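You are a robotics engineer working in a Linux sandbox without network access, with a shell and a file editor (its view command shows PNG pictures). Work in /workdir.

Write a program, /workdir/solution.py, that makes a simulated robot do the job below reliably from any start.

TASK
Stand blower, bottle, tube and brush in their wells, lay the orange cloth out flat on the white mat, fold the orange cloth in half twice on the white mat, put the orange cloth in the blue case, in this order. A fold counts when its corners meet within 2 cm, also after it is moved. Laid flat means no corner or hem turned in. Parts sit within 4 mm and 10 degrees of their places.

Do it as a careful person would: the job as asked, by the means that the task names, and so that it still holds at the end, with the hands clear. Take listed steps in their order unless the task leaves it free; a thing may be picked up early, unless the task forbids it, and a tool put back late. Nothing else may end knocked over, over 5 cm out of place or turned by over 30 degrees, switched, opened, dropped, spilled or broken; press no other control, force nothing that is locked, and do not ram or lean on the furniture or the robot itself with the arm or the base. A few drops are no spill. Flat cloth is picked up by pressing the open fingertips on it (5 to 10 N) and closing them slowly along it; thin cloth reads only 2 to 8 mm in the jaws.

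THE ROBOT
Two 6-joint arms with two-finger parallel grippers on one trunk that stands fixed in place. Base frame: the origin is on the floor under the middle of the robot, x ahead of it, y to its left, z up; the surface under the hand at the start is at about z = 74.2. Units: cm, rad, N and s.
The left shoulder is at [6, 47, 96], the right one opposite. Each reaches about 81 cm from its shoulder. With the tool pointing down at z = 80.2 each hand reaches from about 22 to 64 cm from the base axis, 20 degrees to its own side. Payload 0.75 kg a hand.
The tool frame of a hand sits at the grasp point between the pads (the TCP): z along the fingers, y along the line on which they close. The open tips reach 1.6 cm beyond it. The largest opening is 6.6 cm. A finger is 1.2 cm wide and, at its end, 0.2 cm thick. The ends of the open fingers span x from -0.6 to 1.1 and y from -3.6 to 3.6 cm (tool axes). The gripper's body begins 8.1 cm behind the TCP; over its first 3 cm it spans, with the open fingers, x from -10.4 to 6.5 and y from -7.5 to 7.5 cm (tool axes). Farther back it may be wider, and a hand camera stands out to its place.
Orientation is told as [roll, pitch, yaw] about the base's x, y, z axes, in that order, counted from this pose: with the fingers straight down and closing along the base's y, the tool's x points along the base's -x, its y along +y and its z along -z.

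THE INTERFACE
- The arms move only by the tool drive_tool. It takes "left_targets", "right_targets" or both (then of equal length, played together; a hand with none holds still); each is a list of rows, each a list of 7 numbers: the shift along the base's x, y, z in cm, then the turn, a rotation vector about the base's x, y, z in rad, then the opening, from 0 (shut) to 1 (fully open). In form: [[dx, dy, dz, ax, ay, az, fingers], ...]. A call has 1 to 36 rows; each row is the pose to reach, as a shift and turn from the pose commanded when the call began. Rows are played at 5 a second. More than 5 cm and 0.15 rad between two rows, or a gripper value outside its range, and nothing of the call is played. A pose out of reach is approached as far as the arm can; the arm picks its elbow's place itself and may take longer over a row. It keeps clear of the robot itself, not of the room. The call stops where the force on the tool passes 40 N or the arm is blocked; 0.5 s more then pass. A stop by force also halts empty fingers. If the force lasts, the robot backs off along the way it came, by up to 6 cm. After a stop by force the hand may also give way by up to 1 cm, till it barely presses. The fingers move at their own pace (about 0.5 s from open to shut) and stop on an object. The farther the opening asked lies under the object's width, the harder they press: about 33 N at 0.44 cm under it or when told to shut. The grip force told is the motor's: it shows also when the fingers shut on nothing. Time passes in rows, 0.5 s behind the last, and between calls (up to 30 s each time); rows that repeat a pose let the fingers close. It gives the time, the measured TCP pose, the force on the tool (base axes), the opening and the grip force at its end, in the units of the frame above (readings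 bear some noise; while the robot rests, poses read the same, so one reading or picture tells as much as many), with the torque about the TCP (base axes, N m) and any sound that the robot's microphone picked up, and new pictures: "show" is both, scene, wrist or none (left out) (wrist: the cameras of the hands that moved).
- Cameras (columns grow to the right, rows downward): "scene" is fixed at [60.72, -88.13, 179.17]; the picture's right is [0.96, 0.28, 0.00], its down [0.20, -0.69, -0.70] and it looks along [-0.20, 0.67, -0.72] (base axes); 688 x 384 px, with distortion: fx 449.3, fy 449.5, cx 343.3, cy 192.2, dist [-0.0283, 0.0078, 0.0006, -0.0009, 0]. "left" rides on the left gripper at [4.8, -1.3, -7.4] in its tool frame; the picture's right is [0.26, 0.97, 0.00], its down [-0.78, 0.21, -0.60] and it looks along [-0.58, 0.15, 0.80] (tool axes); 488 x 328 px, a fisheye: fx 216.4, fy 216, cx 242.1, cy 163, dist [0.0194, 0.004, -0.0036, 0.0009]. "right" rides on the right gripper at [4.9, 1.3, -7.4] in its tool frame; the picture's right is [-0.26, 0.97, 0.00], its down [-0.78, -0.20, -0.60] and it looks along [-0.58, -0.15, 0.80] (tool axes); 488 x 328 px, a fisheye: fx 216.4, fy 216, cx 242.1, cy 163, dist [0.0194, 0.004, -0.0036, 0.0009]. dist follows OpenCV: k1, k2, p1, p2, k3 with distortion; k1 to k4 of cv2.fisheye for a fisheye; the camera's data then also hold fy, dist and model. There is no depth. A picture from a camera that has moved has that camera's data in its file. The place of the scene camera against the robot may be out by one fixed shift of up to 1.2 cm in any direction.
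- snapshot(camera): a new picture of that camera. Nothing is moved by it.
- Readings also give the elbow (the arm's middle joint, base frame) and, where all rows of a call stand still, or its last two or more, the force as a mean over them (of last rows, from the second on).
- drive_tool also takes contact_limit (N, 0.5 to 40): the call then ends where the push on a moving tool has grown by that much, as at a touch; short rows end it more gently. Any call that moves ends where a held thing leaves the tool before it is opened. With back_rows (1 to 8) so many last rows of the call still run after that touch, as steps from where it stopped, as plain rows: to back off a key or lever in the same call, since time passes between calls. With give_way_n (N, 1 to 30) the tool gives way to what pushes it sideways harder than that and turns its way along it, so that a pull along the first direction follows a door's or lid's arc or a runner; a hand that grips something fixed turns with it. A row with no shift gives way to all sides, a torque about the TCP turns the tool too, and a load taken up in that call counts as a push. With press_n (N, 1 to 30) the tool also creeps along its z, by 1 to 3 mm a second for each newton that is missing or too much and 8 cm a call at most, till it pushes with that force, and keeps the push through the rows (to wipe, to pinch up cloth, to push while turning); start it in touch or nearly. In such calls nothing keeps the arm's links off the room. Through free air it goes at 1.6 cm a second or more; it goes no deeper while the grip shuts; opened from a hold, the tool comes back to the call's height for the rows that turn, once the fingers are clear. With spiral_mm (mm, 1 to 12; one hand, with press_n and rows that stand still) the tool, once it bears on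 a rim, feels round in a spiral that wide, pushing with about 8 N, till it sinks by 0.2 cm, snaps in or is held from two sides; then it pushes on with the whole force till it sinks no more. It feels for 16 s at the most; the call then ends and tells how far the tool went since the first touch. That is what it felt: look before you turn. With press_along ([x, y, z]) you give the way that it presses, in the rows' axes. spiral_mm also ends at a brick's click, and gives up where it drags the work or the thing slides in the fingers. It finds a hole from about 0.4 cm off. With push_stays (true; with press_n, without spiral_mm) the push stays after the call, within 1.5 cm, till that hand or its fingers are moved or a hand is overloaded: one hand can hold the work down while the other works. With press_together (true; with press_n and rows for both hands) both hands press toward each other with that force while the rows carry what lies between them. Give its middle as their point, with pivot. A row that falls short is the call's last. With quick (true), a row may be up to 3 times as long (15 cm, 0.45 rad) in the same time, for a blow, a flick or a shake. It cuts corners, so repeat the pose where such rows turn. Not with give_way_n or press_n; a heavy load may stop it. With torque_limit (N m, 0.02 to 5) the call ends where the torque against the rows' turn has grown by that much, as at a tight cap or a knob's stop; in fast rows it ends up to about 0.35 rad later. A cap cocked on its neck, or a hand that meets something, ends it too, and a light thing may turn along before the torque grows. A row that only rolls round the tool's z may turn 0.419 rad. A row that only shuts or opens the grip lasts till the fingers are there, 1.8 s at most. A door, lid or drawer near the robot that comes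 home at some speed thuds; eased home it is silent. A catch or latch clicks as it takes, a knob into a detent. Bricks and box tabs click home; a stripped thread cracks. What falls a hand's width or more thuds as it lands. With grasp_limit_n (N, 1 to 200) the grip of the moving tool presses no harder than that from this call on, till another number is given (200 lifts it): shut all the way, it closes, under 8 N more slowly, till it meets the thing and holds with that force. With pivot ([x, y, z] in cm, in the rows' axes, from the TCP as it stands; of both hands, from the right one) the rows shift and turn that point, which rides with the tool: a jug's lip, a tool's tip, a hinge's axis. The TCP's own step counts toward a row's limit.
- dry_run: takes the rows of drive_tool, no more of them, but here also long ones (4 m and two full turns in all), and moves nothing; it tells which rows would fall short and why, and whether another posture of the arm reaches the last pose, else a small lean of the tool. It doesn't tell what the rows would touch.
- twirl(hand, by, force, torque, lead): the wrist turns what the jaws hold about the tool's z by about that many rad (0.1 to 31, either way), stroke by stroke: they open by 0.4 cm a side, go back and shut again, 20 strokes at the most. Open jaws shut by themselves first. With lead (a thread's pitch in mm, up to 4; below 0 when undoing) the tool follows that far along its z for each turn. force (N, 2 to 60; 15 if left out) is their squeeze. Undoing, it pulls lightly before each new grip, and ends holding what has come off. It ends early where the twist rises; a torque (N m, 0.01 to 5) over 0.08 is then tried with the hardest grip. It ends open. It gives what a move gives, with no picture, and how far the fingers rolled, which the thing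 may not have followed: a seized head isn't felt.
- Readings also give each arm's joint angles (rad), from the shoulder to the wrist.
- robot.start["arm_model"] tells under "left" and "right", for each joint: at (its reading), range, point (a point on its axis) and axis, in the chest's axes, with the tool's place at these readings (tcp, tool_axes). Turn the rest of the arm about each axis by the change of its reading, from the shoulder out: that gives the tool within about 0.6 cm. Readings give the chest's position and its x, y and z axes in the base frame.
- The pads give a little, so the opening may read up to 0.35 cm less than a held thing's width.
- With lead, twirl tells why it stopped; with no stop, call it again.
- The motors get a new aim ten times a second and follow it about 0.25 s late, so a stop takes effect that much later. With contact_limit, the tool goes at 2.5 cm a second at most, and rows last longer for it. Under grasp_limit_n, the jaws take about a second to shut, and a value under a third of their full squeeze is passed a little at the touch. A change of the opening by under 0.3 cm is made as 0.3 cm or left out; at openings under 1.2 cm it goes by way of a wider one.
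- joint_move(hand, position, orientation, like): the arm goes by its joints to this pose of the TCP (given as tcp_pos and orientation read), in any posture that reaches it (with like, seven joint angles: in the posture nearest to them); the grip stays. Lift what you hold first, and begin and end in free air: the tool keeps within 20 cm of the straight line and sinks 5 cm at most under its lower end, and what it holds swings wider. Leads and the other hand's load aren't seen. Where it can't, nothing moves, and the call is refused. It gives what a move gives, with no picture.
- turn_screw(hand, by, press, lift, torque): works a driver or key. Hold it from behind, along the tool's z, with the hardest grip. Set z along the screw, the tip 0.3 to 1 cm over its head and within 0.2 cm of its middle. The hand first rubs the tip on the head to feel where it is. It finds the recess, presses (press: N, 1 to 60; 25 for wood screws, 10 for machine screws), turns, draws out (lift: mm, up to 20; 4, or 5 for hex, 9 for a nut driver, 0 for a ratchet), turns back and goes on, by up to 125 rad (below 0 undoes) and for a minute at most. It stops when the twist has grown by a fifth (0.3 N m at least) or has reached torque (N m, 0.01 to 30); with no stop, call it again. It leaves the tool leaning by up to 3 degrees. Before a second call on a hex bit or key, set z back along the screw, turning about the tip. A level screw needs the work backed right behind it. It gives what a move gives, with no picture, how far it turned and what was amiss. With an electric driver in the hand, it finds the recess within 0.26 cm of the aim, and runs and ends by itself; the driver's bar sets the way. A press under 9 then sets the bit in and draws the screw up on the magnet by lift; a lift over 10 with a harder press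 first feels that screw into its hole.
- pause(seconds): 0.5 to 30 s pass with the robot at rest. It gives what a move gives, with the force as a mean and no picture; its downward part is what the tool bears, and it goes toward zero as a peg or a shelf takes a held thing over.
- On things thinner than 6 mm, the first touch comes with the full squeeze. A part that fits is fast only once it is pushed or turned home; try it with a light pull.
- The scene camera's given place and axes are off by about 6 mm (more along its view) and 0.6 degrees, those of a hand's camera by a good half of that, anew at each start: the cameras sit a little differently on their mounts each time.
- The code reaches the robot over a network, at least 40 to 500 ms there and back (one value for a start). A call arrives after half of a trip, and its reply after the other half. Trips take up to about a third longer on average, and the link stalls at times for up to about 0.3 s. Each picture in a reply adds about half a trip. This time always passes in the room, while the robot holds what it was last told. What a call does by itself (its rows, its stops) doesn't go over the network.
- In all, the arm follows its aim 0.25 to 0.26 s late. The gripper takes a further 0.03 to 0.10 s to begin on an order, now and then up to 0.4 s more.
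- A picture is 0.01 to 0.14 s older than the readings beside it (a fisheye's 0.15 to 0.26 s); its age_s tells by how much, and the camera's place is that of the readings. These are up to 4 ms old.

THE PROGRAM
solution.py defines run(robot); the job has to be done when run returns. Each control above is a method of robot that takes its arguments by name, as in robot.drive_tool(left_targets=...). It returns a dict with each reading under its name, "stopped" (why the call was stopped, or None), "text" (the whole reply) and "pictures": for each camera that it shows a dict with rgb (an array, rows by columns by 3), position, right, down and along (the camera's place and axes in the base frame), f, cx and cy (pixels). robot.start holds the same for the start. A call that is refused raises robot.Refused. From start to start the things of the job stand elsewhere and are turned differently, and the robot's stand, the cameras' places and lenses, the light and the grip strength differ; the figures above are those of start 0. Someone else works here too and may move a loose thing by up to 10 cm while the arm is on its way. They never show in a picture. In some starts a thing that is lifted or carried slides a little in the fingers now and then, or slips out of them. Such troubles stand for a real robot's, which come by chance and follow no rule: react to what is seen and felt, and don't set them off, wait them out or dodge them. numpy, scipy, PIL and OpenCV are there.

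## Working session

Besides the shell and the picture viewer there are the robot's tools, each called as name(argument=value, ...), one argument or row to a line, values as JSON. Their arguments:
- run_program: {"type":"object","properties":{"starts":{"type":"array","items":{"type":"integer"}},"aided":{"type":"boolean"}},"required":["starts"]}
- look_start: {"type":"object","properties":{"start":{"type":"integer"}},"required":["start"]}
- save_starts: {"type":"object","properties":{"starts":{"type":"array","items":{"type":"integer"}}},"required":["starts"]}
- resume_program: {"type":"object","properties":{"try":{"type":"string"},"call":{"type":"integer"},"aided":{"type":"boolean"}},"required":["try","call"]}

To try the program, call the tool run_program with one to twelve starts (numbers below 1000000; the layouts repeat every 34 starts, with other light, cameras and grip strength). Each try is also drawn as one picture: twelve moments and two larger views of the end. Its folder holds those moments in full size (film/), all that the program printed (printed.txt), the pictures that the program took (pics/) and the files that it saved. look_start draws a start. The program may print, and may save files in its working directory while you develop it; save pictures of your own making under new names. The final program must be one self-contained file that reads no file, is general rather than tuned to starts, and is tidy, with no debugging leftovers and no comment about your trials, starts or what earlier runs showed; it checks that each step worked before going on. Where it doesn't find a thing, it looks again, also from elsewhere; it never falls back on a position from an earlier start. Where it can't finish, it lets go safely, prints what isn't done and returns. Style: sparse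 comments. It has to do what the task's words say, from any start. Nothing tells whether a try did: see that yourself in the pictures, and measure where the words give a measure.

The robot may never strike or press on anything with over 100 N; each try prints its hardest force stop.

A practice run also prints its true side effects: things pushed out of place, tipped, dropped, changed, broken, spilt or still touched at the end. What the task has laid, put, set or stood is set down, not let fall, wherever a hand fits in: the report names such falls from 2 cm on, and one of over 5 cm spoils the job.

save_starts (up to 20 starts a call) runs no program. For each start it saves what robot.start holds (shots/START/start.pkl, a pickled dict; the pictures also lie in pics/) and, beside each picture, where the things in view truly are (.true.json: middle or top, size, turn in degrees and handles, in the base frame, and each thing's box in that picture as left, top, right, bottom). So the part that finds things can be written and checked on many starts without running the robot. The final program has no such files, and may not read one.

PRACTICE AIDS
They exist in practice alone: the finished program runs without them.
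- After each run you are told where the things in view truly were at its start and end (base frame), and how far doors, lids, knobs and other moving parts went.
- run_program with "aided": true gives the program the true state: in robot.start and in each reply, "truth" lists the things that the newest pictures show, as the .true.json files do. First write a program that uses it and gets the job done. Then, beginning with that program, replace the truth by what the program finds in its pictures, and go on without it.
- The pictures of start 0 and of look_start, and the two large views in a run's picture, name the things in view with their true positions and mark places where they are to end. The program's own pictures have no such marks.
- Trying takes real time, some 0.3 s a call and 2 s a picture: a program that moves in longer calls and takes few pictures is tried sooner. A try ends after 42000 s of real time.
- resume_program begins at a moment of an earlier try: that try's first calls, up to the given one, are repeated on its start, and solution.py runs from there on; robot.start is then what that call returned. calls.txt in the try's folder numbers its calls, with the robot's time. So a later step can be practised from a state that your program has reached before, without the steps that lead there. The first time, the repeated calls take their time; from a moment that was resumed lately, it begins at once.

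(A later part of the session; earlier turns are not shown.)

```bash
cd /workdir; ./show.sh; cat e8.py; cat e6.py; cat e10.py; ls runs; cat shots/13/*.true.json | head -120; ls shots/13 shots/13/pics
```

```text
runs/023_start13
  down [-0.07 -0.1   0.02 74.46 10.4 ] [ 0.38  0.45 -0.84 74.51  9.4 ]
  down [ 0.24 -0.09 -1.06 74.57  9.8 ] [ 0.07  0.29 -0.6  74.53 10.9 ]
  down [ 0.3  -0.27 -0.28 74.58 10.6 ] [ 0.05  0.26 -0.47 74.55  9.9 ]
  pinched [(0.32, 33.2), (0.9, 32.9)] 243.1 own [[34.2, 16.4, 74.6], [33.0, -8.5, 76.4], [34.4, -9.6, 74.3], [34.2, 16.4, 74.4]] open 0.44 top 76.7
2 pinched 243.1 81 own [[34.2, 16.4, 74.6], [33.0, -8.5, 76.4], [34.4, -9.6, 74.3], [34.2, 16.4, 74.4]] open 0.44 top 76.7 0.32 0.9
None
3 top 248.5 97 own [[32.3, -4.9, 77.0], [35.1, -6.6, 75.1], [36.6, -3.2, 74.3], [34.6, -4.8, 75.4]] open 0.08 top 89.9 0.31 0.5
None
4 down 253.0 111 own [[31.9, 2.5, 74.3], [33.4, -2.4, 75.1], [36.3, -2.2, 74.3], [33.2, -0.8, 74.3]] open 0.24 top 77.6 0.32 0.55
None
5 up 256.9 122 own [[31.8, 2.3, 74.4], [34.0, -2.3, 75.8], [36.3, -2.2, 74.3], [33.5, -0.9, 74.3]] open 0.28 top 76.8 2.32 2.34
8  264.6 127 own [[31.8, 2.3, 74.4], [34.0, -2.3, 75.8], [36.3, -2.2, 74.3], [33.5, -0.9, 74.3]] open 0.28 top 76.8 6.59 6.44
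153 264.8 s snapshot
def run(robot):
    e=Exp(robot,'/workdir/cal13'); c=e.c; L,R=c.arms; M=c.mat; H=np.pi/2
    c.press=9; c.squeeze=200; o=e.own(); mid=np.r_[32.8,3.5,0]
    leans={R:np.array([.58,0,0])}
    c.move({L:[L.hand(at_height(mid+[13,6,0],88),H)],R:[R.hand(at_height(mid+[0,-6,0],88),3*H,leans[R])]})
    ok=c.pinch({L:(mid+[13.2,0,0],H),R:(mid+[4,0,0],3*H)},4.5,leans); e.snap(None,L,R,tag='pinched')
    if not ok: return
    xl,xr=M.local(L.tip)[0]-.1,M.local(R.tip)[0]+.1; y0=M.local(R.tip)[1]
    def go(*ws,**k): log(c.trace({L:[(M.point(xl,y,z),H) for y,z in ws],R:[(M.point(xr,y,z),3*H) for y,z in ws]},leans=leans,**k))
    go((y0,16),(-7,16),step=1.2); e.snap(None,tag='top')
    go((-3,13),(5,4),(8.5,1.2),step=1.2); e.snap(None,tag='down')
    c.fingers({L:.35,R:.35},1,grasp_limit_n=200)
    go((12,1.5),(12,7),step=1); e.snap(R,tag='up')
    c.move({a:[(a.pose[0]+[0,a.side*8,6],a.pose[1])] for a in c.arms})
    overview(e)
def run(robot):
    e=Exp(robot,'/workdir/cal13'); c=e.c; L,R=c.arms; M=c.mat
    o=e.own(); far=o[np.argsort(o[:,0])[2:]]; far=far[np.argsort(-far[:,1])]
    g={a:(k+[-14.8,-a.side*2,0],(0 if a.side>0 else np.pi)) for a,k in zip(c.arms,far)}
    if not c.pinch(g,4): return
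    e.snap(L,R,tag='pinched')
    h=norm(L.tip-R.tip)/2-.2; x=M.local((L.tip+R.tip)/2)[0]
    run2(c,held(c,x,17,h,0),held(c,0,16.5,h,0),step=1.5); e.snap(None,L,tag='top')
    run2(c,held(c,-4,13,h,0),held(c,-12,4,h,0),held(c,-15.5,1,h,0),step=1.5); log(L.tip,R.tip,forces(c)); e.snap(None,L,tag='down')
    c.fingers({L:.3,R:.3},3)
    run2(c,held(c,-19.5,1,h,0),held(c,-19.5,6,h,0),step=1); e.snap(L,tag='up')
    overview(e)
    c.park(L)
    o=e.own(); mid=o.mean(0)+[-7.3,0,0]
    if not c.pinch({R:(mid,np.pi/2)},4.5): return
    e.snap(R,tag='pinched')
    x=M.local(R.tip)[0]; y=M.local(R.tip)[1]
    c.trace({R:[(M.point(x,y,17),np.pi/2)]},step=1.5); e.snap(None,R,tag='top')
    c.trace({R:[(M.point(x,y-4,13),np.pi/2),(M.point(x,y-12,4),np.pi/2),(M.point(x,y-15,1.2),np.pi/2)]},step=1.5); e.snap(R,tag='down')
    c.fingers({R:.35},3)
    c.trace({R:[(M.point(x,y-18,1.3),np.pi/2),(M.point(x,y-18,7),np.pi/2)]},step=1); e.snap(R,tag='up')
    overview(e)
def run(robot):
    e=Exp(robot,'/workdir/cal13'); c=e.c; L,R=c.arms; M=c.mat; H=np.pi/2
    o=e.own(); far=o[np.argsort(o[:,0])[2:]]; far=far[np.argsort(-far[:,1])]
    if not c.pinch({a:(k+[-1.6,-a.side*3.7,0],H) for a,k in zip(c.arms,far)},4): return
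    e.snap(L,R,tag='pinched'); h=norm(L.tip-R.tip)/2-.1; x=M.local(L.tip)[0]
    def go(*ws,**k): log(c.trace({a:[(M.point(x,a.side*h,z),H) for x,z in ws] for a in c.arms},**k),forces(c))
    go((x-1,6),(-10,28),(-19,31)); e.snap(None,tag='hang')
    go((-17,29),(-13,26),(10,3),(12.5,1)); e.snap(L,R,tag='down')
    for k in range(2): c.bear_down({a:[(np.zeros(3),0)]*4 for a in c.arms})
    c.bear_down({a:[(UP*0+[0,a.side*2.2*s,0],s*4.6/6.6) for s in np.r_[np.linspace(0,1,6)[1:],1]] for a in c.arms},grasp_limit_n=200)
    e.snap(L,R,tag='spread')
    c.move({a:[(a.pose[0]+5*UP,a.pose[1])] for a in c.arms}); e.snap(L,R,tag='up')
    overview(e)
003_start0
004_start0
004_start11
004_start9
005_start0
005_start11
006_start13
007_start13
008_start13
009_start13
010_start13
011_start13
012_start13
013_start13
014_start13
015_start13
016_start13
017_start13
018_start13
019_start13
020_start13
021_start13
022_start13
023_start13
shots/13:
pics
start.pkl

shots/13/pics:
000_left.json
000_left.png
000_left.true.json
000_right.json
000_right.png
000_right.true.json
000_scene.json
000_scene.png
000_scene.true.jsoncat: 'shots/13/*.true.json': No such file or directory
```

View /workdir/v/a.png

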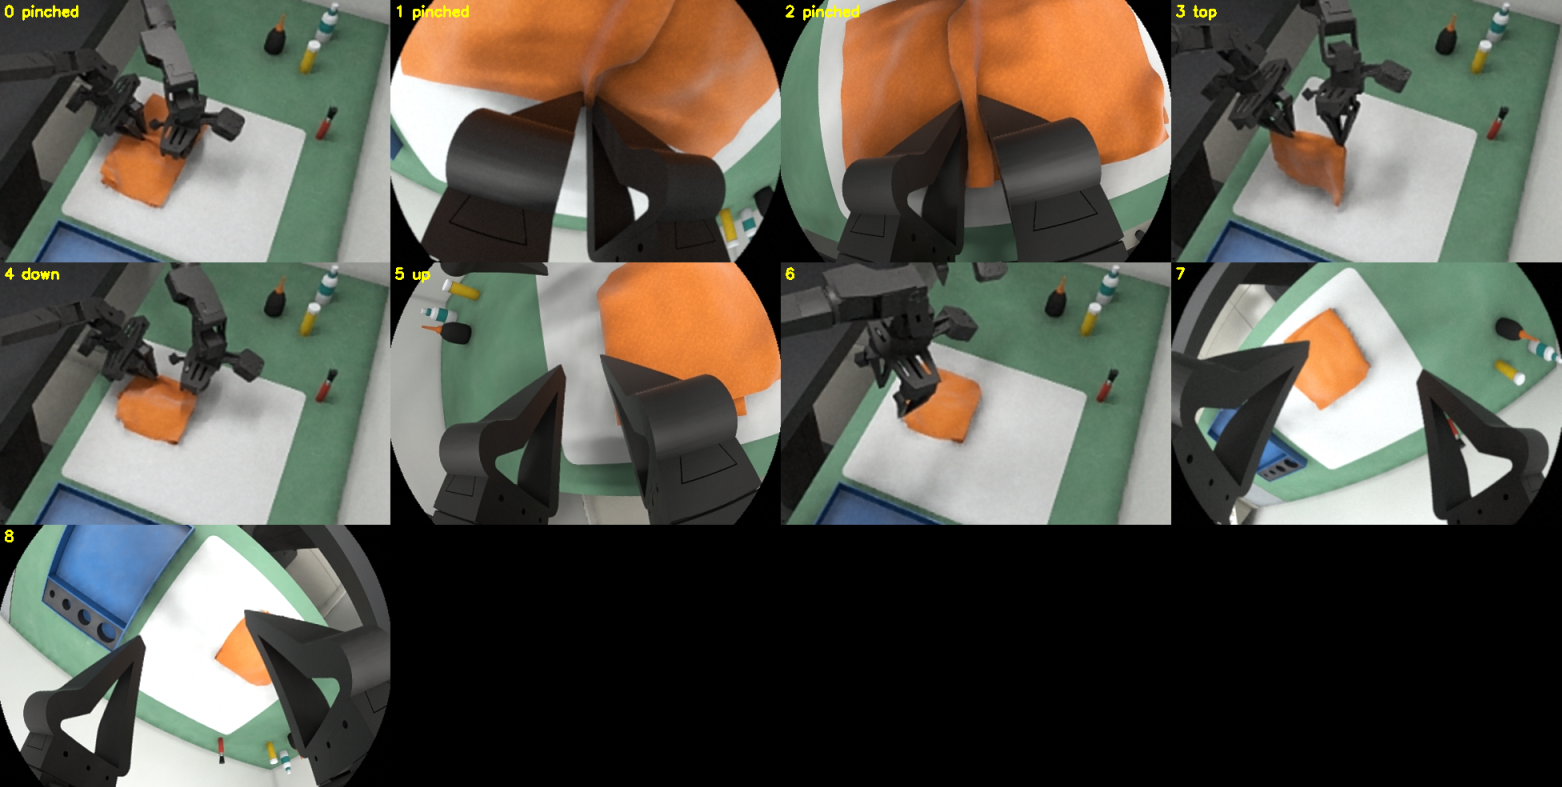

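```bash
cd /workdir; python3 -c "
import json
for t in json.load(open('shots/13/pics/000_scene.true.json')): print(t)
" 2>/dev/null || cat shots/13/pics/000_scene.true.json; cat e4.py; cat e3.py; cat e2.py; cat e1.py; ls runs/023_start13 runs/023_start13/*/ | head -60; nproc
```

```text
time_s
things
def run(robot):
    e=Exp(robot,'/workdir/cal13'); c=e.c; L,R=c.arms; M=c.mat
    lay(e)
    o=e.own(); far=o[np.argsort(o[:,0])[2:]]; far=far[np.argsort(-far[:,1])]
    g={a:reach_pinch(c,a,k-1.2*heading(a.side*np.pi/4),-a.side*np.pi/4) for a,k in zip(c.arms,far)}
    pinch(c,g,4.5); e.snap(L,R,tag='pinched')
    lay(e)
def run(robot):
    e=Exp(robot,'/workdir/cal13'); c=e.c; L,R=c.arms; M=c.mat
    e.snap(R); o=e.own(); cen=np.array(truth(c,'cloth')['centre'])
    k=o[1]; out=unit((k-cen)*[1,1,0])
    yaw=bearing(out)+np.pi/2; yaw=wrap(yaw-.9,np.pi)+.9; log(yaw,out)
    pinch(c,{R:(k-1.2*out,attitude(yaw))},4.5); e.snap(R,tag='pinched')
    def both(x,z,half,tilt,yaw=.6):
        out={}
        for a in c.arms:
            A=attitude(-a.side*yaw,tilt); out[a]=(M.point(x,a.side*half,z)-A@TIP,A)
        return out
    def run2(*ws,**k): return c.move({a:[w[a] for w in ws] for a in c.arms},**k)
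    c.move({R:[(R.pose[0]+8*UP,R.pose[1])],L:[(L.pose[0]+8*UP,L.pose[1])]})
    run2(both(-8,25,12,.5),both(0,35,13,.9)); e.snap(None,L,R)
    run2(both(8,34,14,1.1)); e.snap(None)
    log(c.reading['left_contact_force'],c.reading['right_contact_force'])
    run2(both(14,31,14,1.1),both(12,28,14,1.1),both(8,26,14,1.0),both(-2,16,14,.8)); e.snap(None)
    run2(both(-14,4,14,.7),both(-16,1.2,14,.7)); e.snap(None,L,R)
    c.fingers({L:.5,R:.5},3)
    run2(both(-18,4,16,.6),both(-18,22,14,0),); c.fingers({L:1,R:1},1); e.snap(None,L,R)
def run(robot):
    c=Cell(robot); t=time.time()
    cl=np.array(truth(c,'cloth')['centre'])
    c.calibrate(); L,R=c.arms
    log(len(L.finger_edges[1]),len(R.finger_edges[1]),L.errors[13:],R.errors[13:])
    checkpoint(c,'cal'); log('real',time.time()-t); t=time.time()
    ims=[]
    def snap(*a):
        for x in a:
            v=c.scene() if x is None else c.look(x); ims.append(v.rgb)
        log(c.reading['t'],round(time.time()-t),ct(c),L.opening,R.opening)
    A=attitude(0,0,0)
    c.go(L,(at_height(cl,92),A)); snap(L)
    log(c.go(L,(at_height(cl,76.3),A),contact_limit=6),L.tip); snap(L)
    c.fingers({L:0},rows=5); snap(L)
    c.go(L,(at_height(cl,110),A)); snap(None)
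    p=c.mat.point(-8,8,36)
    c.go(L,c.radial(L,p,.5)); 
    c.go(R,(c.mat.point(-12,-18,15),attitude(1.0,.6))); snap(None,R,L)
    c.park(R)
    c.go(L,c.radial(L,c.mat.point(-8,-2,18),.4),c.radial(L,c.mat.point(-2,16,4),.4)); snap(None)
    c.fingers({L:1}); c.go(L,(c.mat.point(-8,12,26),attitude(-.9,-.1))); snap(L)
    sheet(ims,'sheet.png',3,.8)
def run(robot):
    c=Cell(robot); t=time.time()
    old=Arm.calibrate
    def cal(self,views,mat):
        m=old(self,views,mat); print(self.name,len(views),'miss',m,[len(s[1][0]) for s in self.sightings],len(self.finger_edges[1]),'\n',np.degrees(self.errors[:6]),self.errors[6:]); dump(views,'views_'+self.name); return m
    Arm.calibrate=cal
    c.calibrate()
    print('mat',c.mat.centre,c.mat.yaw,time.time()-t,c.scene_white,c.left.white,c.right.white)
    checkpoint(c,'cal')
    for arm in c.arms:
        for p in (c.mat.point(-8,8*arm.side,12),c.mat.point(-12,5*arm.side,5),c.mat.point(-5,8*arm.side,5),c.mat.point(-5,12*arm.side,12)):
            g=c.radial(arm,p,.4); c.go(arm,g); s=f'{arm.name} {(arm.pose[0]-p)}'
            for i in range(3):
                c.settle({arm:g},tries=1); s+=f' {(arm.pose[0]-p)}'
            print(s,rotvec(arm.pose[1]@g[1].T)*1000)
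        p=c.mat.point(-12,10*arm.side,4); g=c.radial(arm,p,0); c.go(arm,g)
        print(c.go(arm,(p-4*UP,g[1]),contact_limit=4,step=.5),arm.tip,c.reading[arm.name+'_contact_force'])
        c.park(arm)
runs/023_start13:
calls.txt
film
film.png
log.txt
pics
printed.txt
sheet.png
solution.py

runs/023_start13/film/:
00_215s.png
01_227s.png
02_227s.png
03_239s.png
04_243s.png
05_243s.png
06_249s.png
07_249s.png
08_253s.png
09_265s.png
10_265s.png
11_265s.png

runs/023_start13/pics/:
159_right.json
159_right.png
178_scene.json
178_scene.png
179_left.json
179_left.png
180_right.json
180_right.png
182_scene.json
182_scene.png
184_scene.json
184_scene.png
187_right.json
187_right.png
190_scene.json
190_scene.png
191_left.json
191_left.png
192_right.json
192_right.png
2
```

View /workdir/start0/pics/000_scene.png

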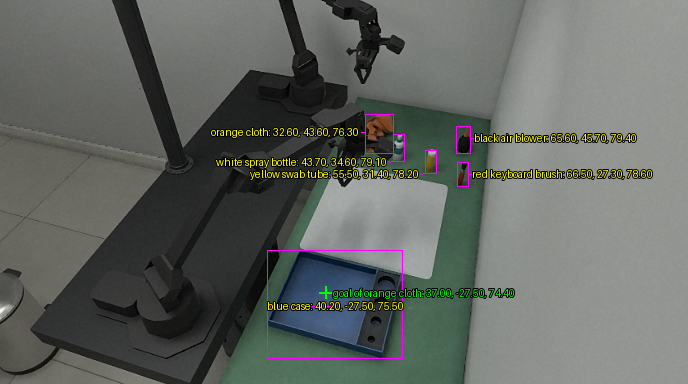

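```bash
cd /workdir; python3 -c "
import json
for t in json.load(open('shots/13/pics/000_scene.true.json'))['things']: print(t)
"; python3 - <<'E'
import json,glob,numpy as np
np.set_printoptions(suppress=True,precision=1,linewidth=200)
for s in range(34):
    T={}
    for f in glob.glob(f'/workdir/shots/{s}/pics/*.true.json'):
        for t in json.load(open(f))['things']: T[t['name']]=t
    def g(n):
        t=next((v for k,v in T.items() if n in k),None)
        if t is None: return '   ?   '
        c=t.get('centre') or t.get('middle')
        return f"{c[0]:5.1f},{c[1]:5.1f}"
    print(s,*[f'{n}:{g(n)}' for n in ('case','cloth','blower','bottle','tube','brush')])
E
```

```text
{'name': 'black air blower', 'centre': [54.8, 41.6, 79.4], 'size': [4.5, 4.5, 10.8], 'yaw': -17.0, 'tilt': 0, 'foot_top_z': [74.0, 84.8], 'box': [430, 100, 444, 125]}
{'name': 'white spray bottle', 'centre': [64.8, 50.7, 79.1], 'size': [3.5, 3.5, 10.2], 'yaw': -159.0, 'tilt': 0, 'foot_top_z': [74.0, 84.2], 'box': [462, 92, 477, 118]}
{'name': 'yellow swab tube', 'centre': [63.3, 37.9, 78.2], 'size': [2.6, 2.6, 8.4], 'yaw': -23.0, 'tilt': 0, 'foot_top_z': [74.0, 82.4], 'box': [451, 116, 465, 138]}
{'name': 'red keyboard brush', 'centre': [70.7, 20.0, 78.6], 'size': [1.7, 1.7, 9.2], 'yaw': -93.0, 'tilt': 0, 'foot_top_z': [74.0, 83.2], 'box': [462, 158, 476, 179]}
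{'name': 'orange cloth', 'centre': [35.5, 33.6, 76.4], 'corners': [[41.8, 43.3, 74.3], [38.2, 47.8, 74.1], [32.4, 28.4, 75.6], [39.5, 26.9, 74.1]], 'top_z': 81.8, 'own_corners': [[31.5, 32.4, 74.1], [39.5, 26.9, 74.1], [30.8, 36.2, 74.3], [38.2, 47.8, 74.1]], 'lies_open': 0.23, 'box': [368, 100, 406, 135]}
{'name': 'white mat', 'top': [48.5, 1.0, 74.2], 'size': [39.0, 39.0], 'yaw': -90.0}
{'name': 'blue case', 'top': [42.0, -32.5, 74.4], 'size': [22.4, 22.4], 'yaw': -90.0}
{'name': 'blue case', 'centre': [45.2, -32.5, 75.5], 'size': [23.0, 29.5, 3.0], 'yaw': -90.0, 'tilt': 0, 'foot_top_z': [74.0, 77.0], 'box': [259, 227, 396, 352]}
0 case: 40.2,-27.5 cloth: 32.6, 43.6 blower: 65.6, 45.7 bottle: 43.7, 34.6 tube: 55.5, 31.4 brush: 66.5, 27.3
1 case: 35.2,-32.5 cloth: 27.5, 35.3 blower: 44.8, 33.2 bottle: 61.9, 18.7 tube: 59.5, 29.5 brush: 47.5, 23.5
2 case: 45.3,-32.5 cloth: 36.6, 37.9 blower: 49.0, 38.4 bottle: 58.1, 30.5 tube: 67.8, 41.6 brush: 53.5, 25.6
3 case: 40.2,-27.5 cloth: 31.4, 35.8 blower: 65.7, 27.0 bottle: 56.9, 35.1 tube: 44.6, 55.5 brush: 54.5, 29.1
4 case: 40.3,-27.5 cloth: 32.2, 38.5 blower: 58.8, 35.6 bottle: 49.9, 33.5 tube: 44.8, 40.1 brush: 44.7, 31.4
5 case: 45.3,-32.5 cloth: 39.5, 38.6 blower: 55.2, 43.6 bottle: 69.9, 26.8 tube: 57.9, 32.6 brush: 50.6, 28.3
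6 case: 45.2,-32.5 cloth: 35.4, 34.2 blower: 63.5, 34.0 bottle: 49.1, 32.0 tube: 64.6, 25.9 brush: 57.1, 25.7
7 case: 45.3,-32.5 cloth: 36.8, 34.0 blower: 64.9, 31.4 bottle: 53.2, 41.0 tube: 52.4, 34.7 brush: 63.9, 23.5Traceback (most recent call last):
  File "<stdin>", line 12, in <module>
  File "<stdin>", line 11, in g
TypeError: 'NoneType' object is not subscriptable
```

```bash
cd /workdir; sed -n 28,48p runs/006_start13/calls.txt; cat runs/006_start13/printed.txt | head; cat > e11.py <<'E'
def run(robot):
    e=Exp(robot,'/workdir/cal13'); c=e.c; L,R=c.arms; M=c.mat
    views=[]
    def shot(a,p,A):
        try: c.go(a,(np.array(p,float),A),step=3.5,rest=2)
        except OutOfReach: log('oor',p); return
        v=c.look(a); views.append(v); e.ims.append(v.rgb)
    shot(L,[45,42,98],attitude(-.2,0)); shot(L,[52,38,92],attitude(-.1,.3)); shot(L,[50,45,90],attitude(-.1,.5))
    shot(L,[57,38,90],attitude(-.1,.6)); shot(L,[60,48,90],attitude(0,.6)); shot(L,[58,26,88],attitude(-.4,.7));shot(L,[66,21,86],attitude(-.4,.8))
    c.park(L)
    shot(R,[45,-32,92],attitude(.3,-.1)); shot(R,[54,-32,86],attitude(0,-.1)); shot(R,[54,-27,82],attitude(0.2,0)); shot(R,[54,-38,82],attitude(0,0)); shot(R,[54,-36,84],attitude(1.2,0))
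    dump(views,'views'); sheet(e.ims,'sheet.png',4,.8)
E
./build.sh e11.py
```

```text
28 43.6 s snapshot
29 45.4 s drive_tool
30 45.5 s snapshot
31 52.8 s drive_tool
32 52.9 s snapshot
33 60.8 s drive_tool
34 60.8 s snapshot
35 64.4 s drive_tool
36 64.5 s snapshot
37 67.5 s drive_tool
38 70.5 s drive_tool
39 70.6 s snapshot
40 70.7 s snapshot
41 70.8 s snapshot
42 73.8 s drive_tool
43 78.4 s drive_tool
44 78.4 s snapshot
45 80.0 s drive_tool
46 82.8 s drive_tool
47 82.8 s snapshot
CHECKPOINT cal t 43.5
```

resume_program(
  try="runs/006_start13",
  call=28,
  aided=true,
)

```text
start 13: the program ran to its end; ended at 72 s after 25 calls; force stops 0; side effects: none; picture: runs/024_start13/film.png
truly, at the start (base frame, cm): black air blower middle [54.8, 41.6, 79.4], turned -17.0 degrees; white spray bottle middle [64.8, 50.7, 79.1], turned -159.0 degrees; yellow swab tube middle [63.3, 37.9, 78.2], turned -23.0 degrees; red keyboard brush middle [70.7, 20.0, 78.6], turned -93.0 degrees; orange cloth middle [35.5, 33.6, 76.4], its own corners [[31.5, 32.4, 74.1], [39.5, 26.9, 74.1], [30.8, 36.2, 74.3], [38.2, 47.8, 74.1]], 23% lying open; white mat top [48.5, 1.0, 74.2], turned -90.0 degrees; blue case top [42.0, -32.5, 74.4], turned -90.0 degrees; blue case middle [45.2, -32.5, 75.5], turned -90.0 degrees
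truly, at the end (base frame, cm): black air blower middle [54.8, 41.6, 79.4], turned -17.0 degrees; white spray bottle middle [64.8, 50.7, 79.1], turned -159.0 degrees; yellow swab tube middle [63.3, 37.9, 78.2], turned -23.0 degrees; red keyboard brush middle [70.7, 20.0, 78.6], turned -93.0 degrees; orange cloth middle [35.5, 33.6, 76.4], its own corners [[31.5, 32.4, 74.1], [39.5, 26.9, 74.1], [30.8, 36.2, 74.3], [38.2, 47.8, 74.1]], 23% lying open; white mat top [48.5, 1.0, 74.2], turned -90.0 degrees; blue case top [42.0, -32.5, 74.4], turned -90.0 degrees; blue case middle [45.2, -32.5, 75.5], turned -90.0 degrees
```

```bash
cd /workdir; ./show.sh
```

```text
runs/024_start13
53 71.6 s snapshotcat: runs/024_start13/log.txt: No such file or directory
```

View /workdir/v/a.png

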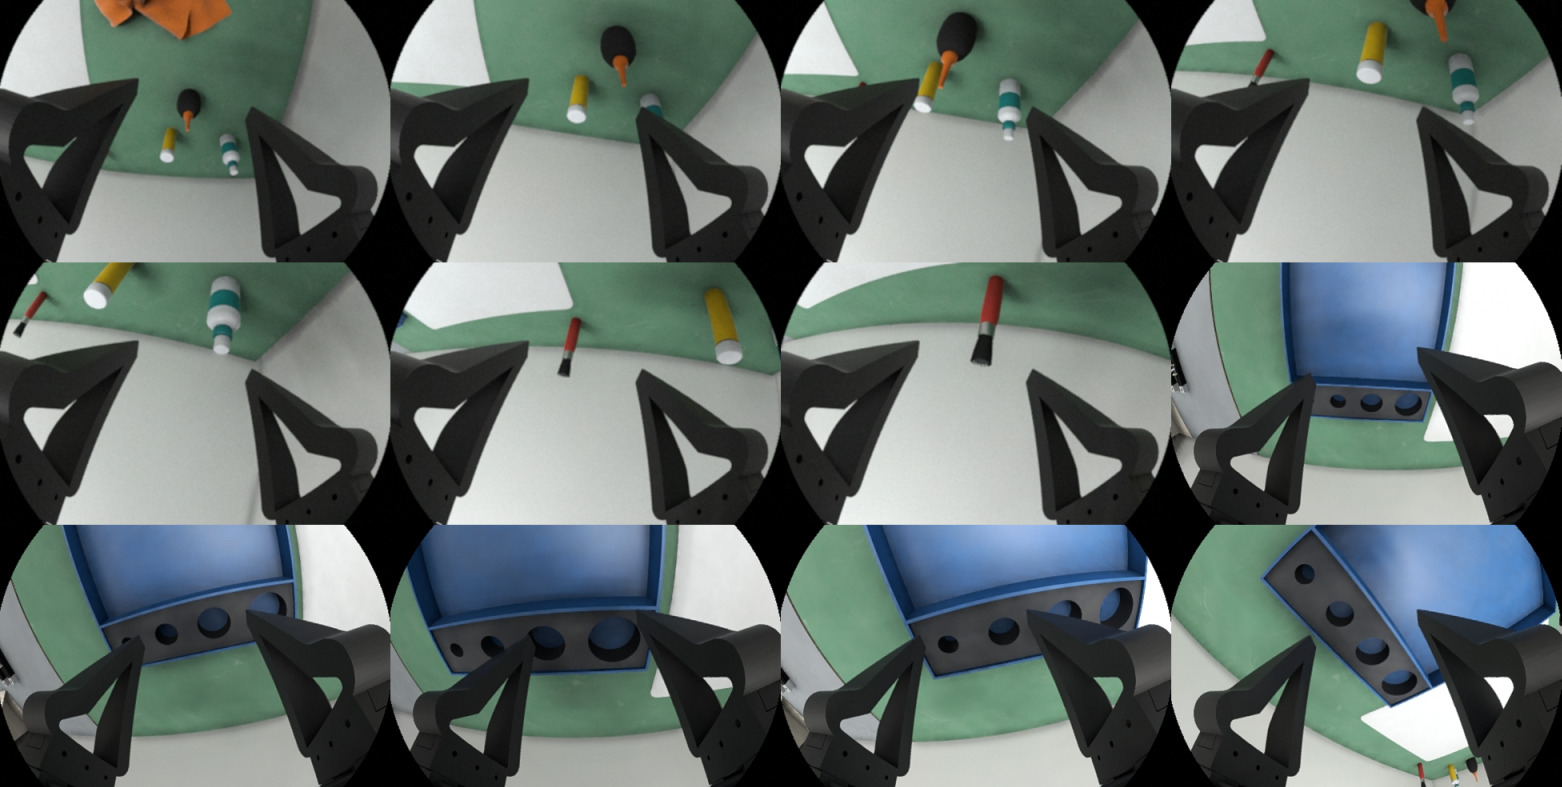

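```bash
cd /workdir; cat > t.py <<'E'
exec(open('lib.py').read())
V=load('runs/024_start13/views')
ims=[]
for xy,ids in (((54.8,41.6),(1,2)),((64.8,50.7),(3,4)),((63.3,37.9),(3,5)),((70.7,20.0),(5,6))):
    for i in ids:
        v=V[i]; foot=np.r_[xy,74.]
        side=unit(np.cross(UP,foot-v.p)); fw=unit((v.p-foot)*[1,1,0])
        r=np.arange(-3,3,1/32); h=np.arange(13,-2,-1/32)
        P=foot+h[:,None,None]*UP+r[None,:,None]*side
        im=np.nan_to_num(sample(v.rgb.astype(np.float32),v.project(P)))
        im=(255*(im/255)**.8).astype(np.uint8)
        for z in range(0,13): cv2.line(im,(0,int((13-z)*32)),(25,int((13-z)*32)),(255,255,0),1); cv2.putText(im,str(z),(2,int((13-z)*32)-2),0,.4,(255,255,0))
        for x in range(-2,3): cv2.line(im,((x+3)*32,0),((x+3)*32,480),(255,0,255),1) if x else None
        d=v.p-foot-5*UP; cv2.putText(im,'%d'%np.degrees(np.arctan2(d[2],norm(d[:2]))),(80,15),0,.5,(255,255,0))
        ims.append(im)
sheet(ims,'v/a.png',8)
ims=[]
g=Grid((56.5,-32.5),(5,13),1/25)
for i,z in ((8,76.6),(10,76.6),(11,76.6),(9,76.6)):
    im=np.nan_to_num(g.draw(V[i],V[i].rgb.astype(np.float32),z)); im=(255*(im/255)**.6).astype(np.uint8)
    for k in range(0,27): cv2.line(im,(k*25,0),(k*25,10),(255,255,0))
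    for k in range(0,11): cv2.line(im,(0,k*25),(10,k*25),(255,255,0))
    ims.append(im)
sheet(ims,'v/b.png',2)
E
python3 t.py
```

```text
(no output)
```

View /workdir/v/a.png

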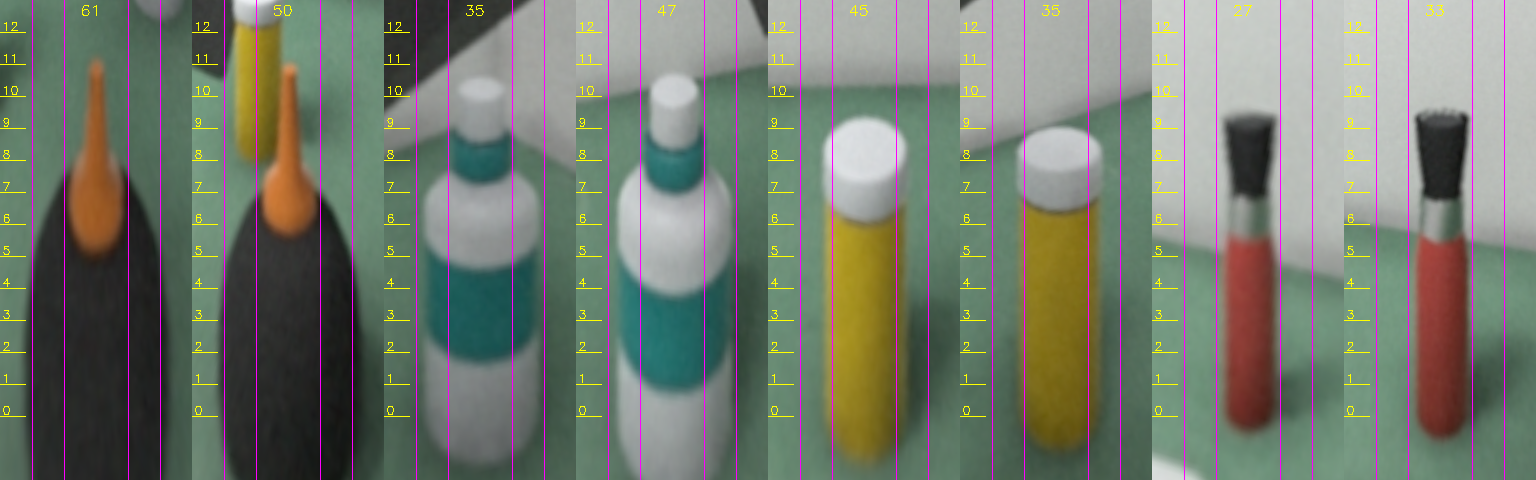

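View /workdir/v/b.png

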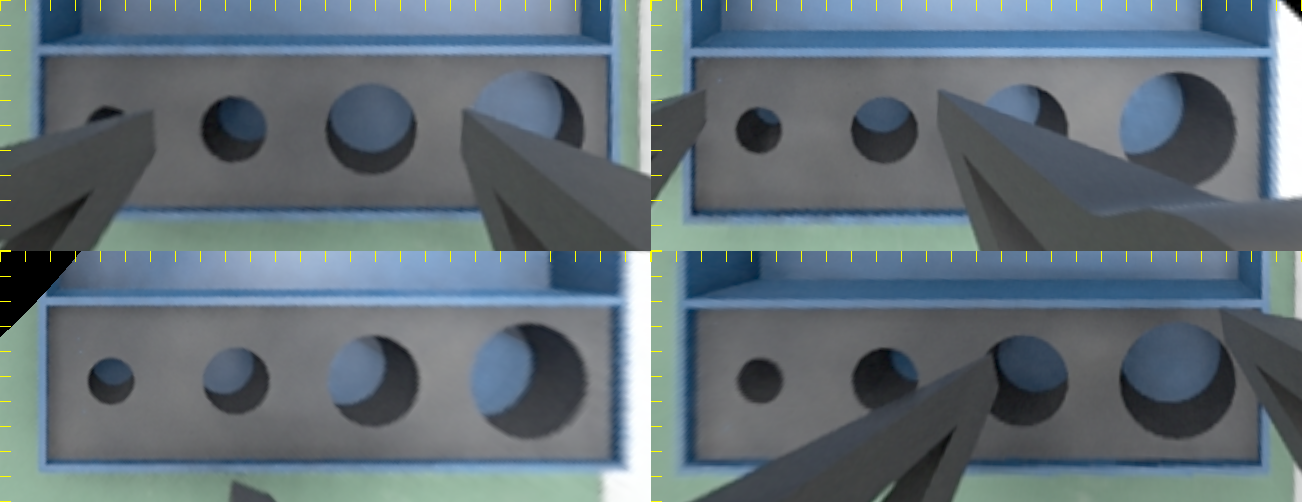

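```bash
cd /workdir; cat > t.py <<'E'
exec(open('lib.py').read())
V=load('runs/024_start13/views')[7:]
a=np.linspace(0,2*np.pi,48,endpoint=False); ring=np.c_[np.cos(a),np.sin(a),0*a]; tan=np.cross(UP,ring)
x=np.r_[76.6, 56.7,-24.4,2.3, 56.7,-30.6,1.8, 56.7,-36.1,1.32, 56.7,-41.1,.9, np.zeros(2*len(V))]
def pts(x,k,j): 
    w=x[1+3*k:4+3*k]; return np.r_[w[:2]+x[13+2*j:15+2*j],x[0]]+w[2]*ring
for reach in (3,2,1.5):
    S=[]
    for j,v in enumerate(V):
        for k in range(4):
            uv,n,steps,strips=v.across(pts(x,k,j),tan,reach+1)
            rgb=sample(v.colours(.5),strips); d=norm(rgb[:,3:]-rgb[:,:-3]); i,h=peak(d); ok=h>8
            S.append((j,k,ok,(uv+n*(steps[0]+.75+.5*i)[:,None])[ok],n[ok]))
    f=lambda x: np.r_[np.concatenate([((V[j].project(pts(x,k,j)[ok])-px)*n).sum(1) for j,k,ok,px,n in S]),x[13:]*5]
    x=optimize.least_squares(f,x,loss='cauchy',f_scale=.3).x
    print(np.round(x,3),np.median(abs(f(x))))
np.set_printoptions(precision=3); print(x[0],x[1:13].reshape(4,3),x[13:])
print([v.p for v in V])
E
python3 t.py
```

```text
[ 76.65  56.65 -24.46   2.32  56.65 -30.64   1.82  56.65 -36.13   1.33  56.66 -41.12   0.93  -0.02   0.01  -0.01  -0.02   0.     0.01   0.01  -0.05   0.02   0.05] 0.10724938416747934
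[ 76.65  56.65 -24.46   2.32  56.65 -30.64   1.82  56.65 -36.13   1.33  56.65 -41.12   0.93  -0.02   0.02  -0.02  -0.02   0.     0.01   0.01  -0.05   0.02   0.05] 0.11151555697167174
[ 76.65  56.65 -24.46   2.32  56.65 -30.64   1.82  56.65 -36.13   1.33  56.65 -41.12   0.93  -0.02   0.02  -0.02  -0.02   0.     0.01   0.01  -0.05   0.02   0.05] 0.10689120257219792
76.64874290127095 [[ 56.647 -24.457   2.319]
 [ 56.648 -30.645   1.825]
 [ 56.651 -36.131   1.327]
 [ 56.654 -41.125   0.928]] [-0.018  0.016 -0.016 -0.024  0.002  0.006  0.015 -0.048  0.016  0.047]
[array([ 40.725, -31.949,  99.921]), array([ 49.788, -30.668,  94.341]), array([ 48.655, -26.596,  89.458]), array([ 49.21 , -36.826,  89.412]), array([ 51.139, -40.056,  91.786])]
```

```bash
cd /workdir; cat > e12.py <<'E'
def run(robot):
    T={t['name']+('' if 'top' not in t else ' top'):t for t in robot.start['truth']}
    c=Cell(robot); c.calibrate(); L,R=c.arms; M=c.mat
    checkpoint(c,'cal')
    views={'scene':c.scene(),'cal_left':[s[0] for s in L.sightings],'cal_right':[s[0] for s in R.sightings]}
    def upd():
        for t in c.reading['truth']: T[t['name']+('' if 'top' not in t else ' top')]=t
    def shot(a,pose,name):
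        try: c.go(a,pose,step=3.5,rest=2)
        except OutOfReach: log('oor',name); return
        views[name]=c.look(a); upd(); views[name].truth=dict(T)
    shot(L,c.radial(L,M.point(-10,36,29),.3),'l0'); shot(L,c.radial(L,M.point(-6,22,27),.1,.7),'l1'); shot(L,c.radial(L,M.point(0,46,27),.1,-.4),'l2')
    for n in ('blower','bottle','tube','brush'):
        t=next(v for k,v in T.items() if n in k); p=np.array(t['centre']); yaw=bearing(p-L.shoulder)
        for tilt in np.arange(0.2,1,.05):
            A=attitude(yaw,tilt); q=at_height(p,88.5)-8*np.sin(tilt)*heading(yaw)
            if L.inverse(at_height(p,80),A) is not None: break
        shot(L,(q,A),n)
    h=np.array(T['orange cloth']['centre'])
    shot(L,c.radial(L,at_height(h,98),-.15),'heap')
    c.park(L)
    shot(R,c.radial(R,M.point(-6,-33,26),0),'r0'); shot(R,c.radial(R,M.point(4,-31,14),0),'r1')
    dump(views,'views')
E
./build.sh e12.py
```

```text
(no output)
```

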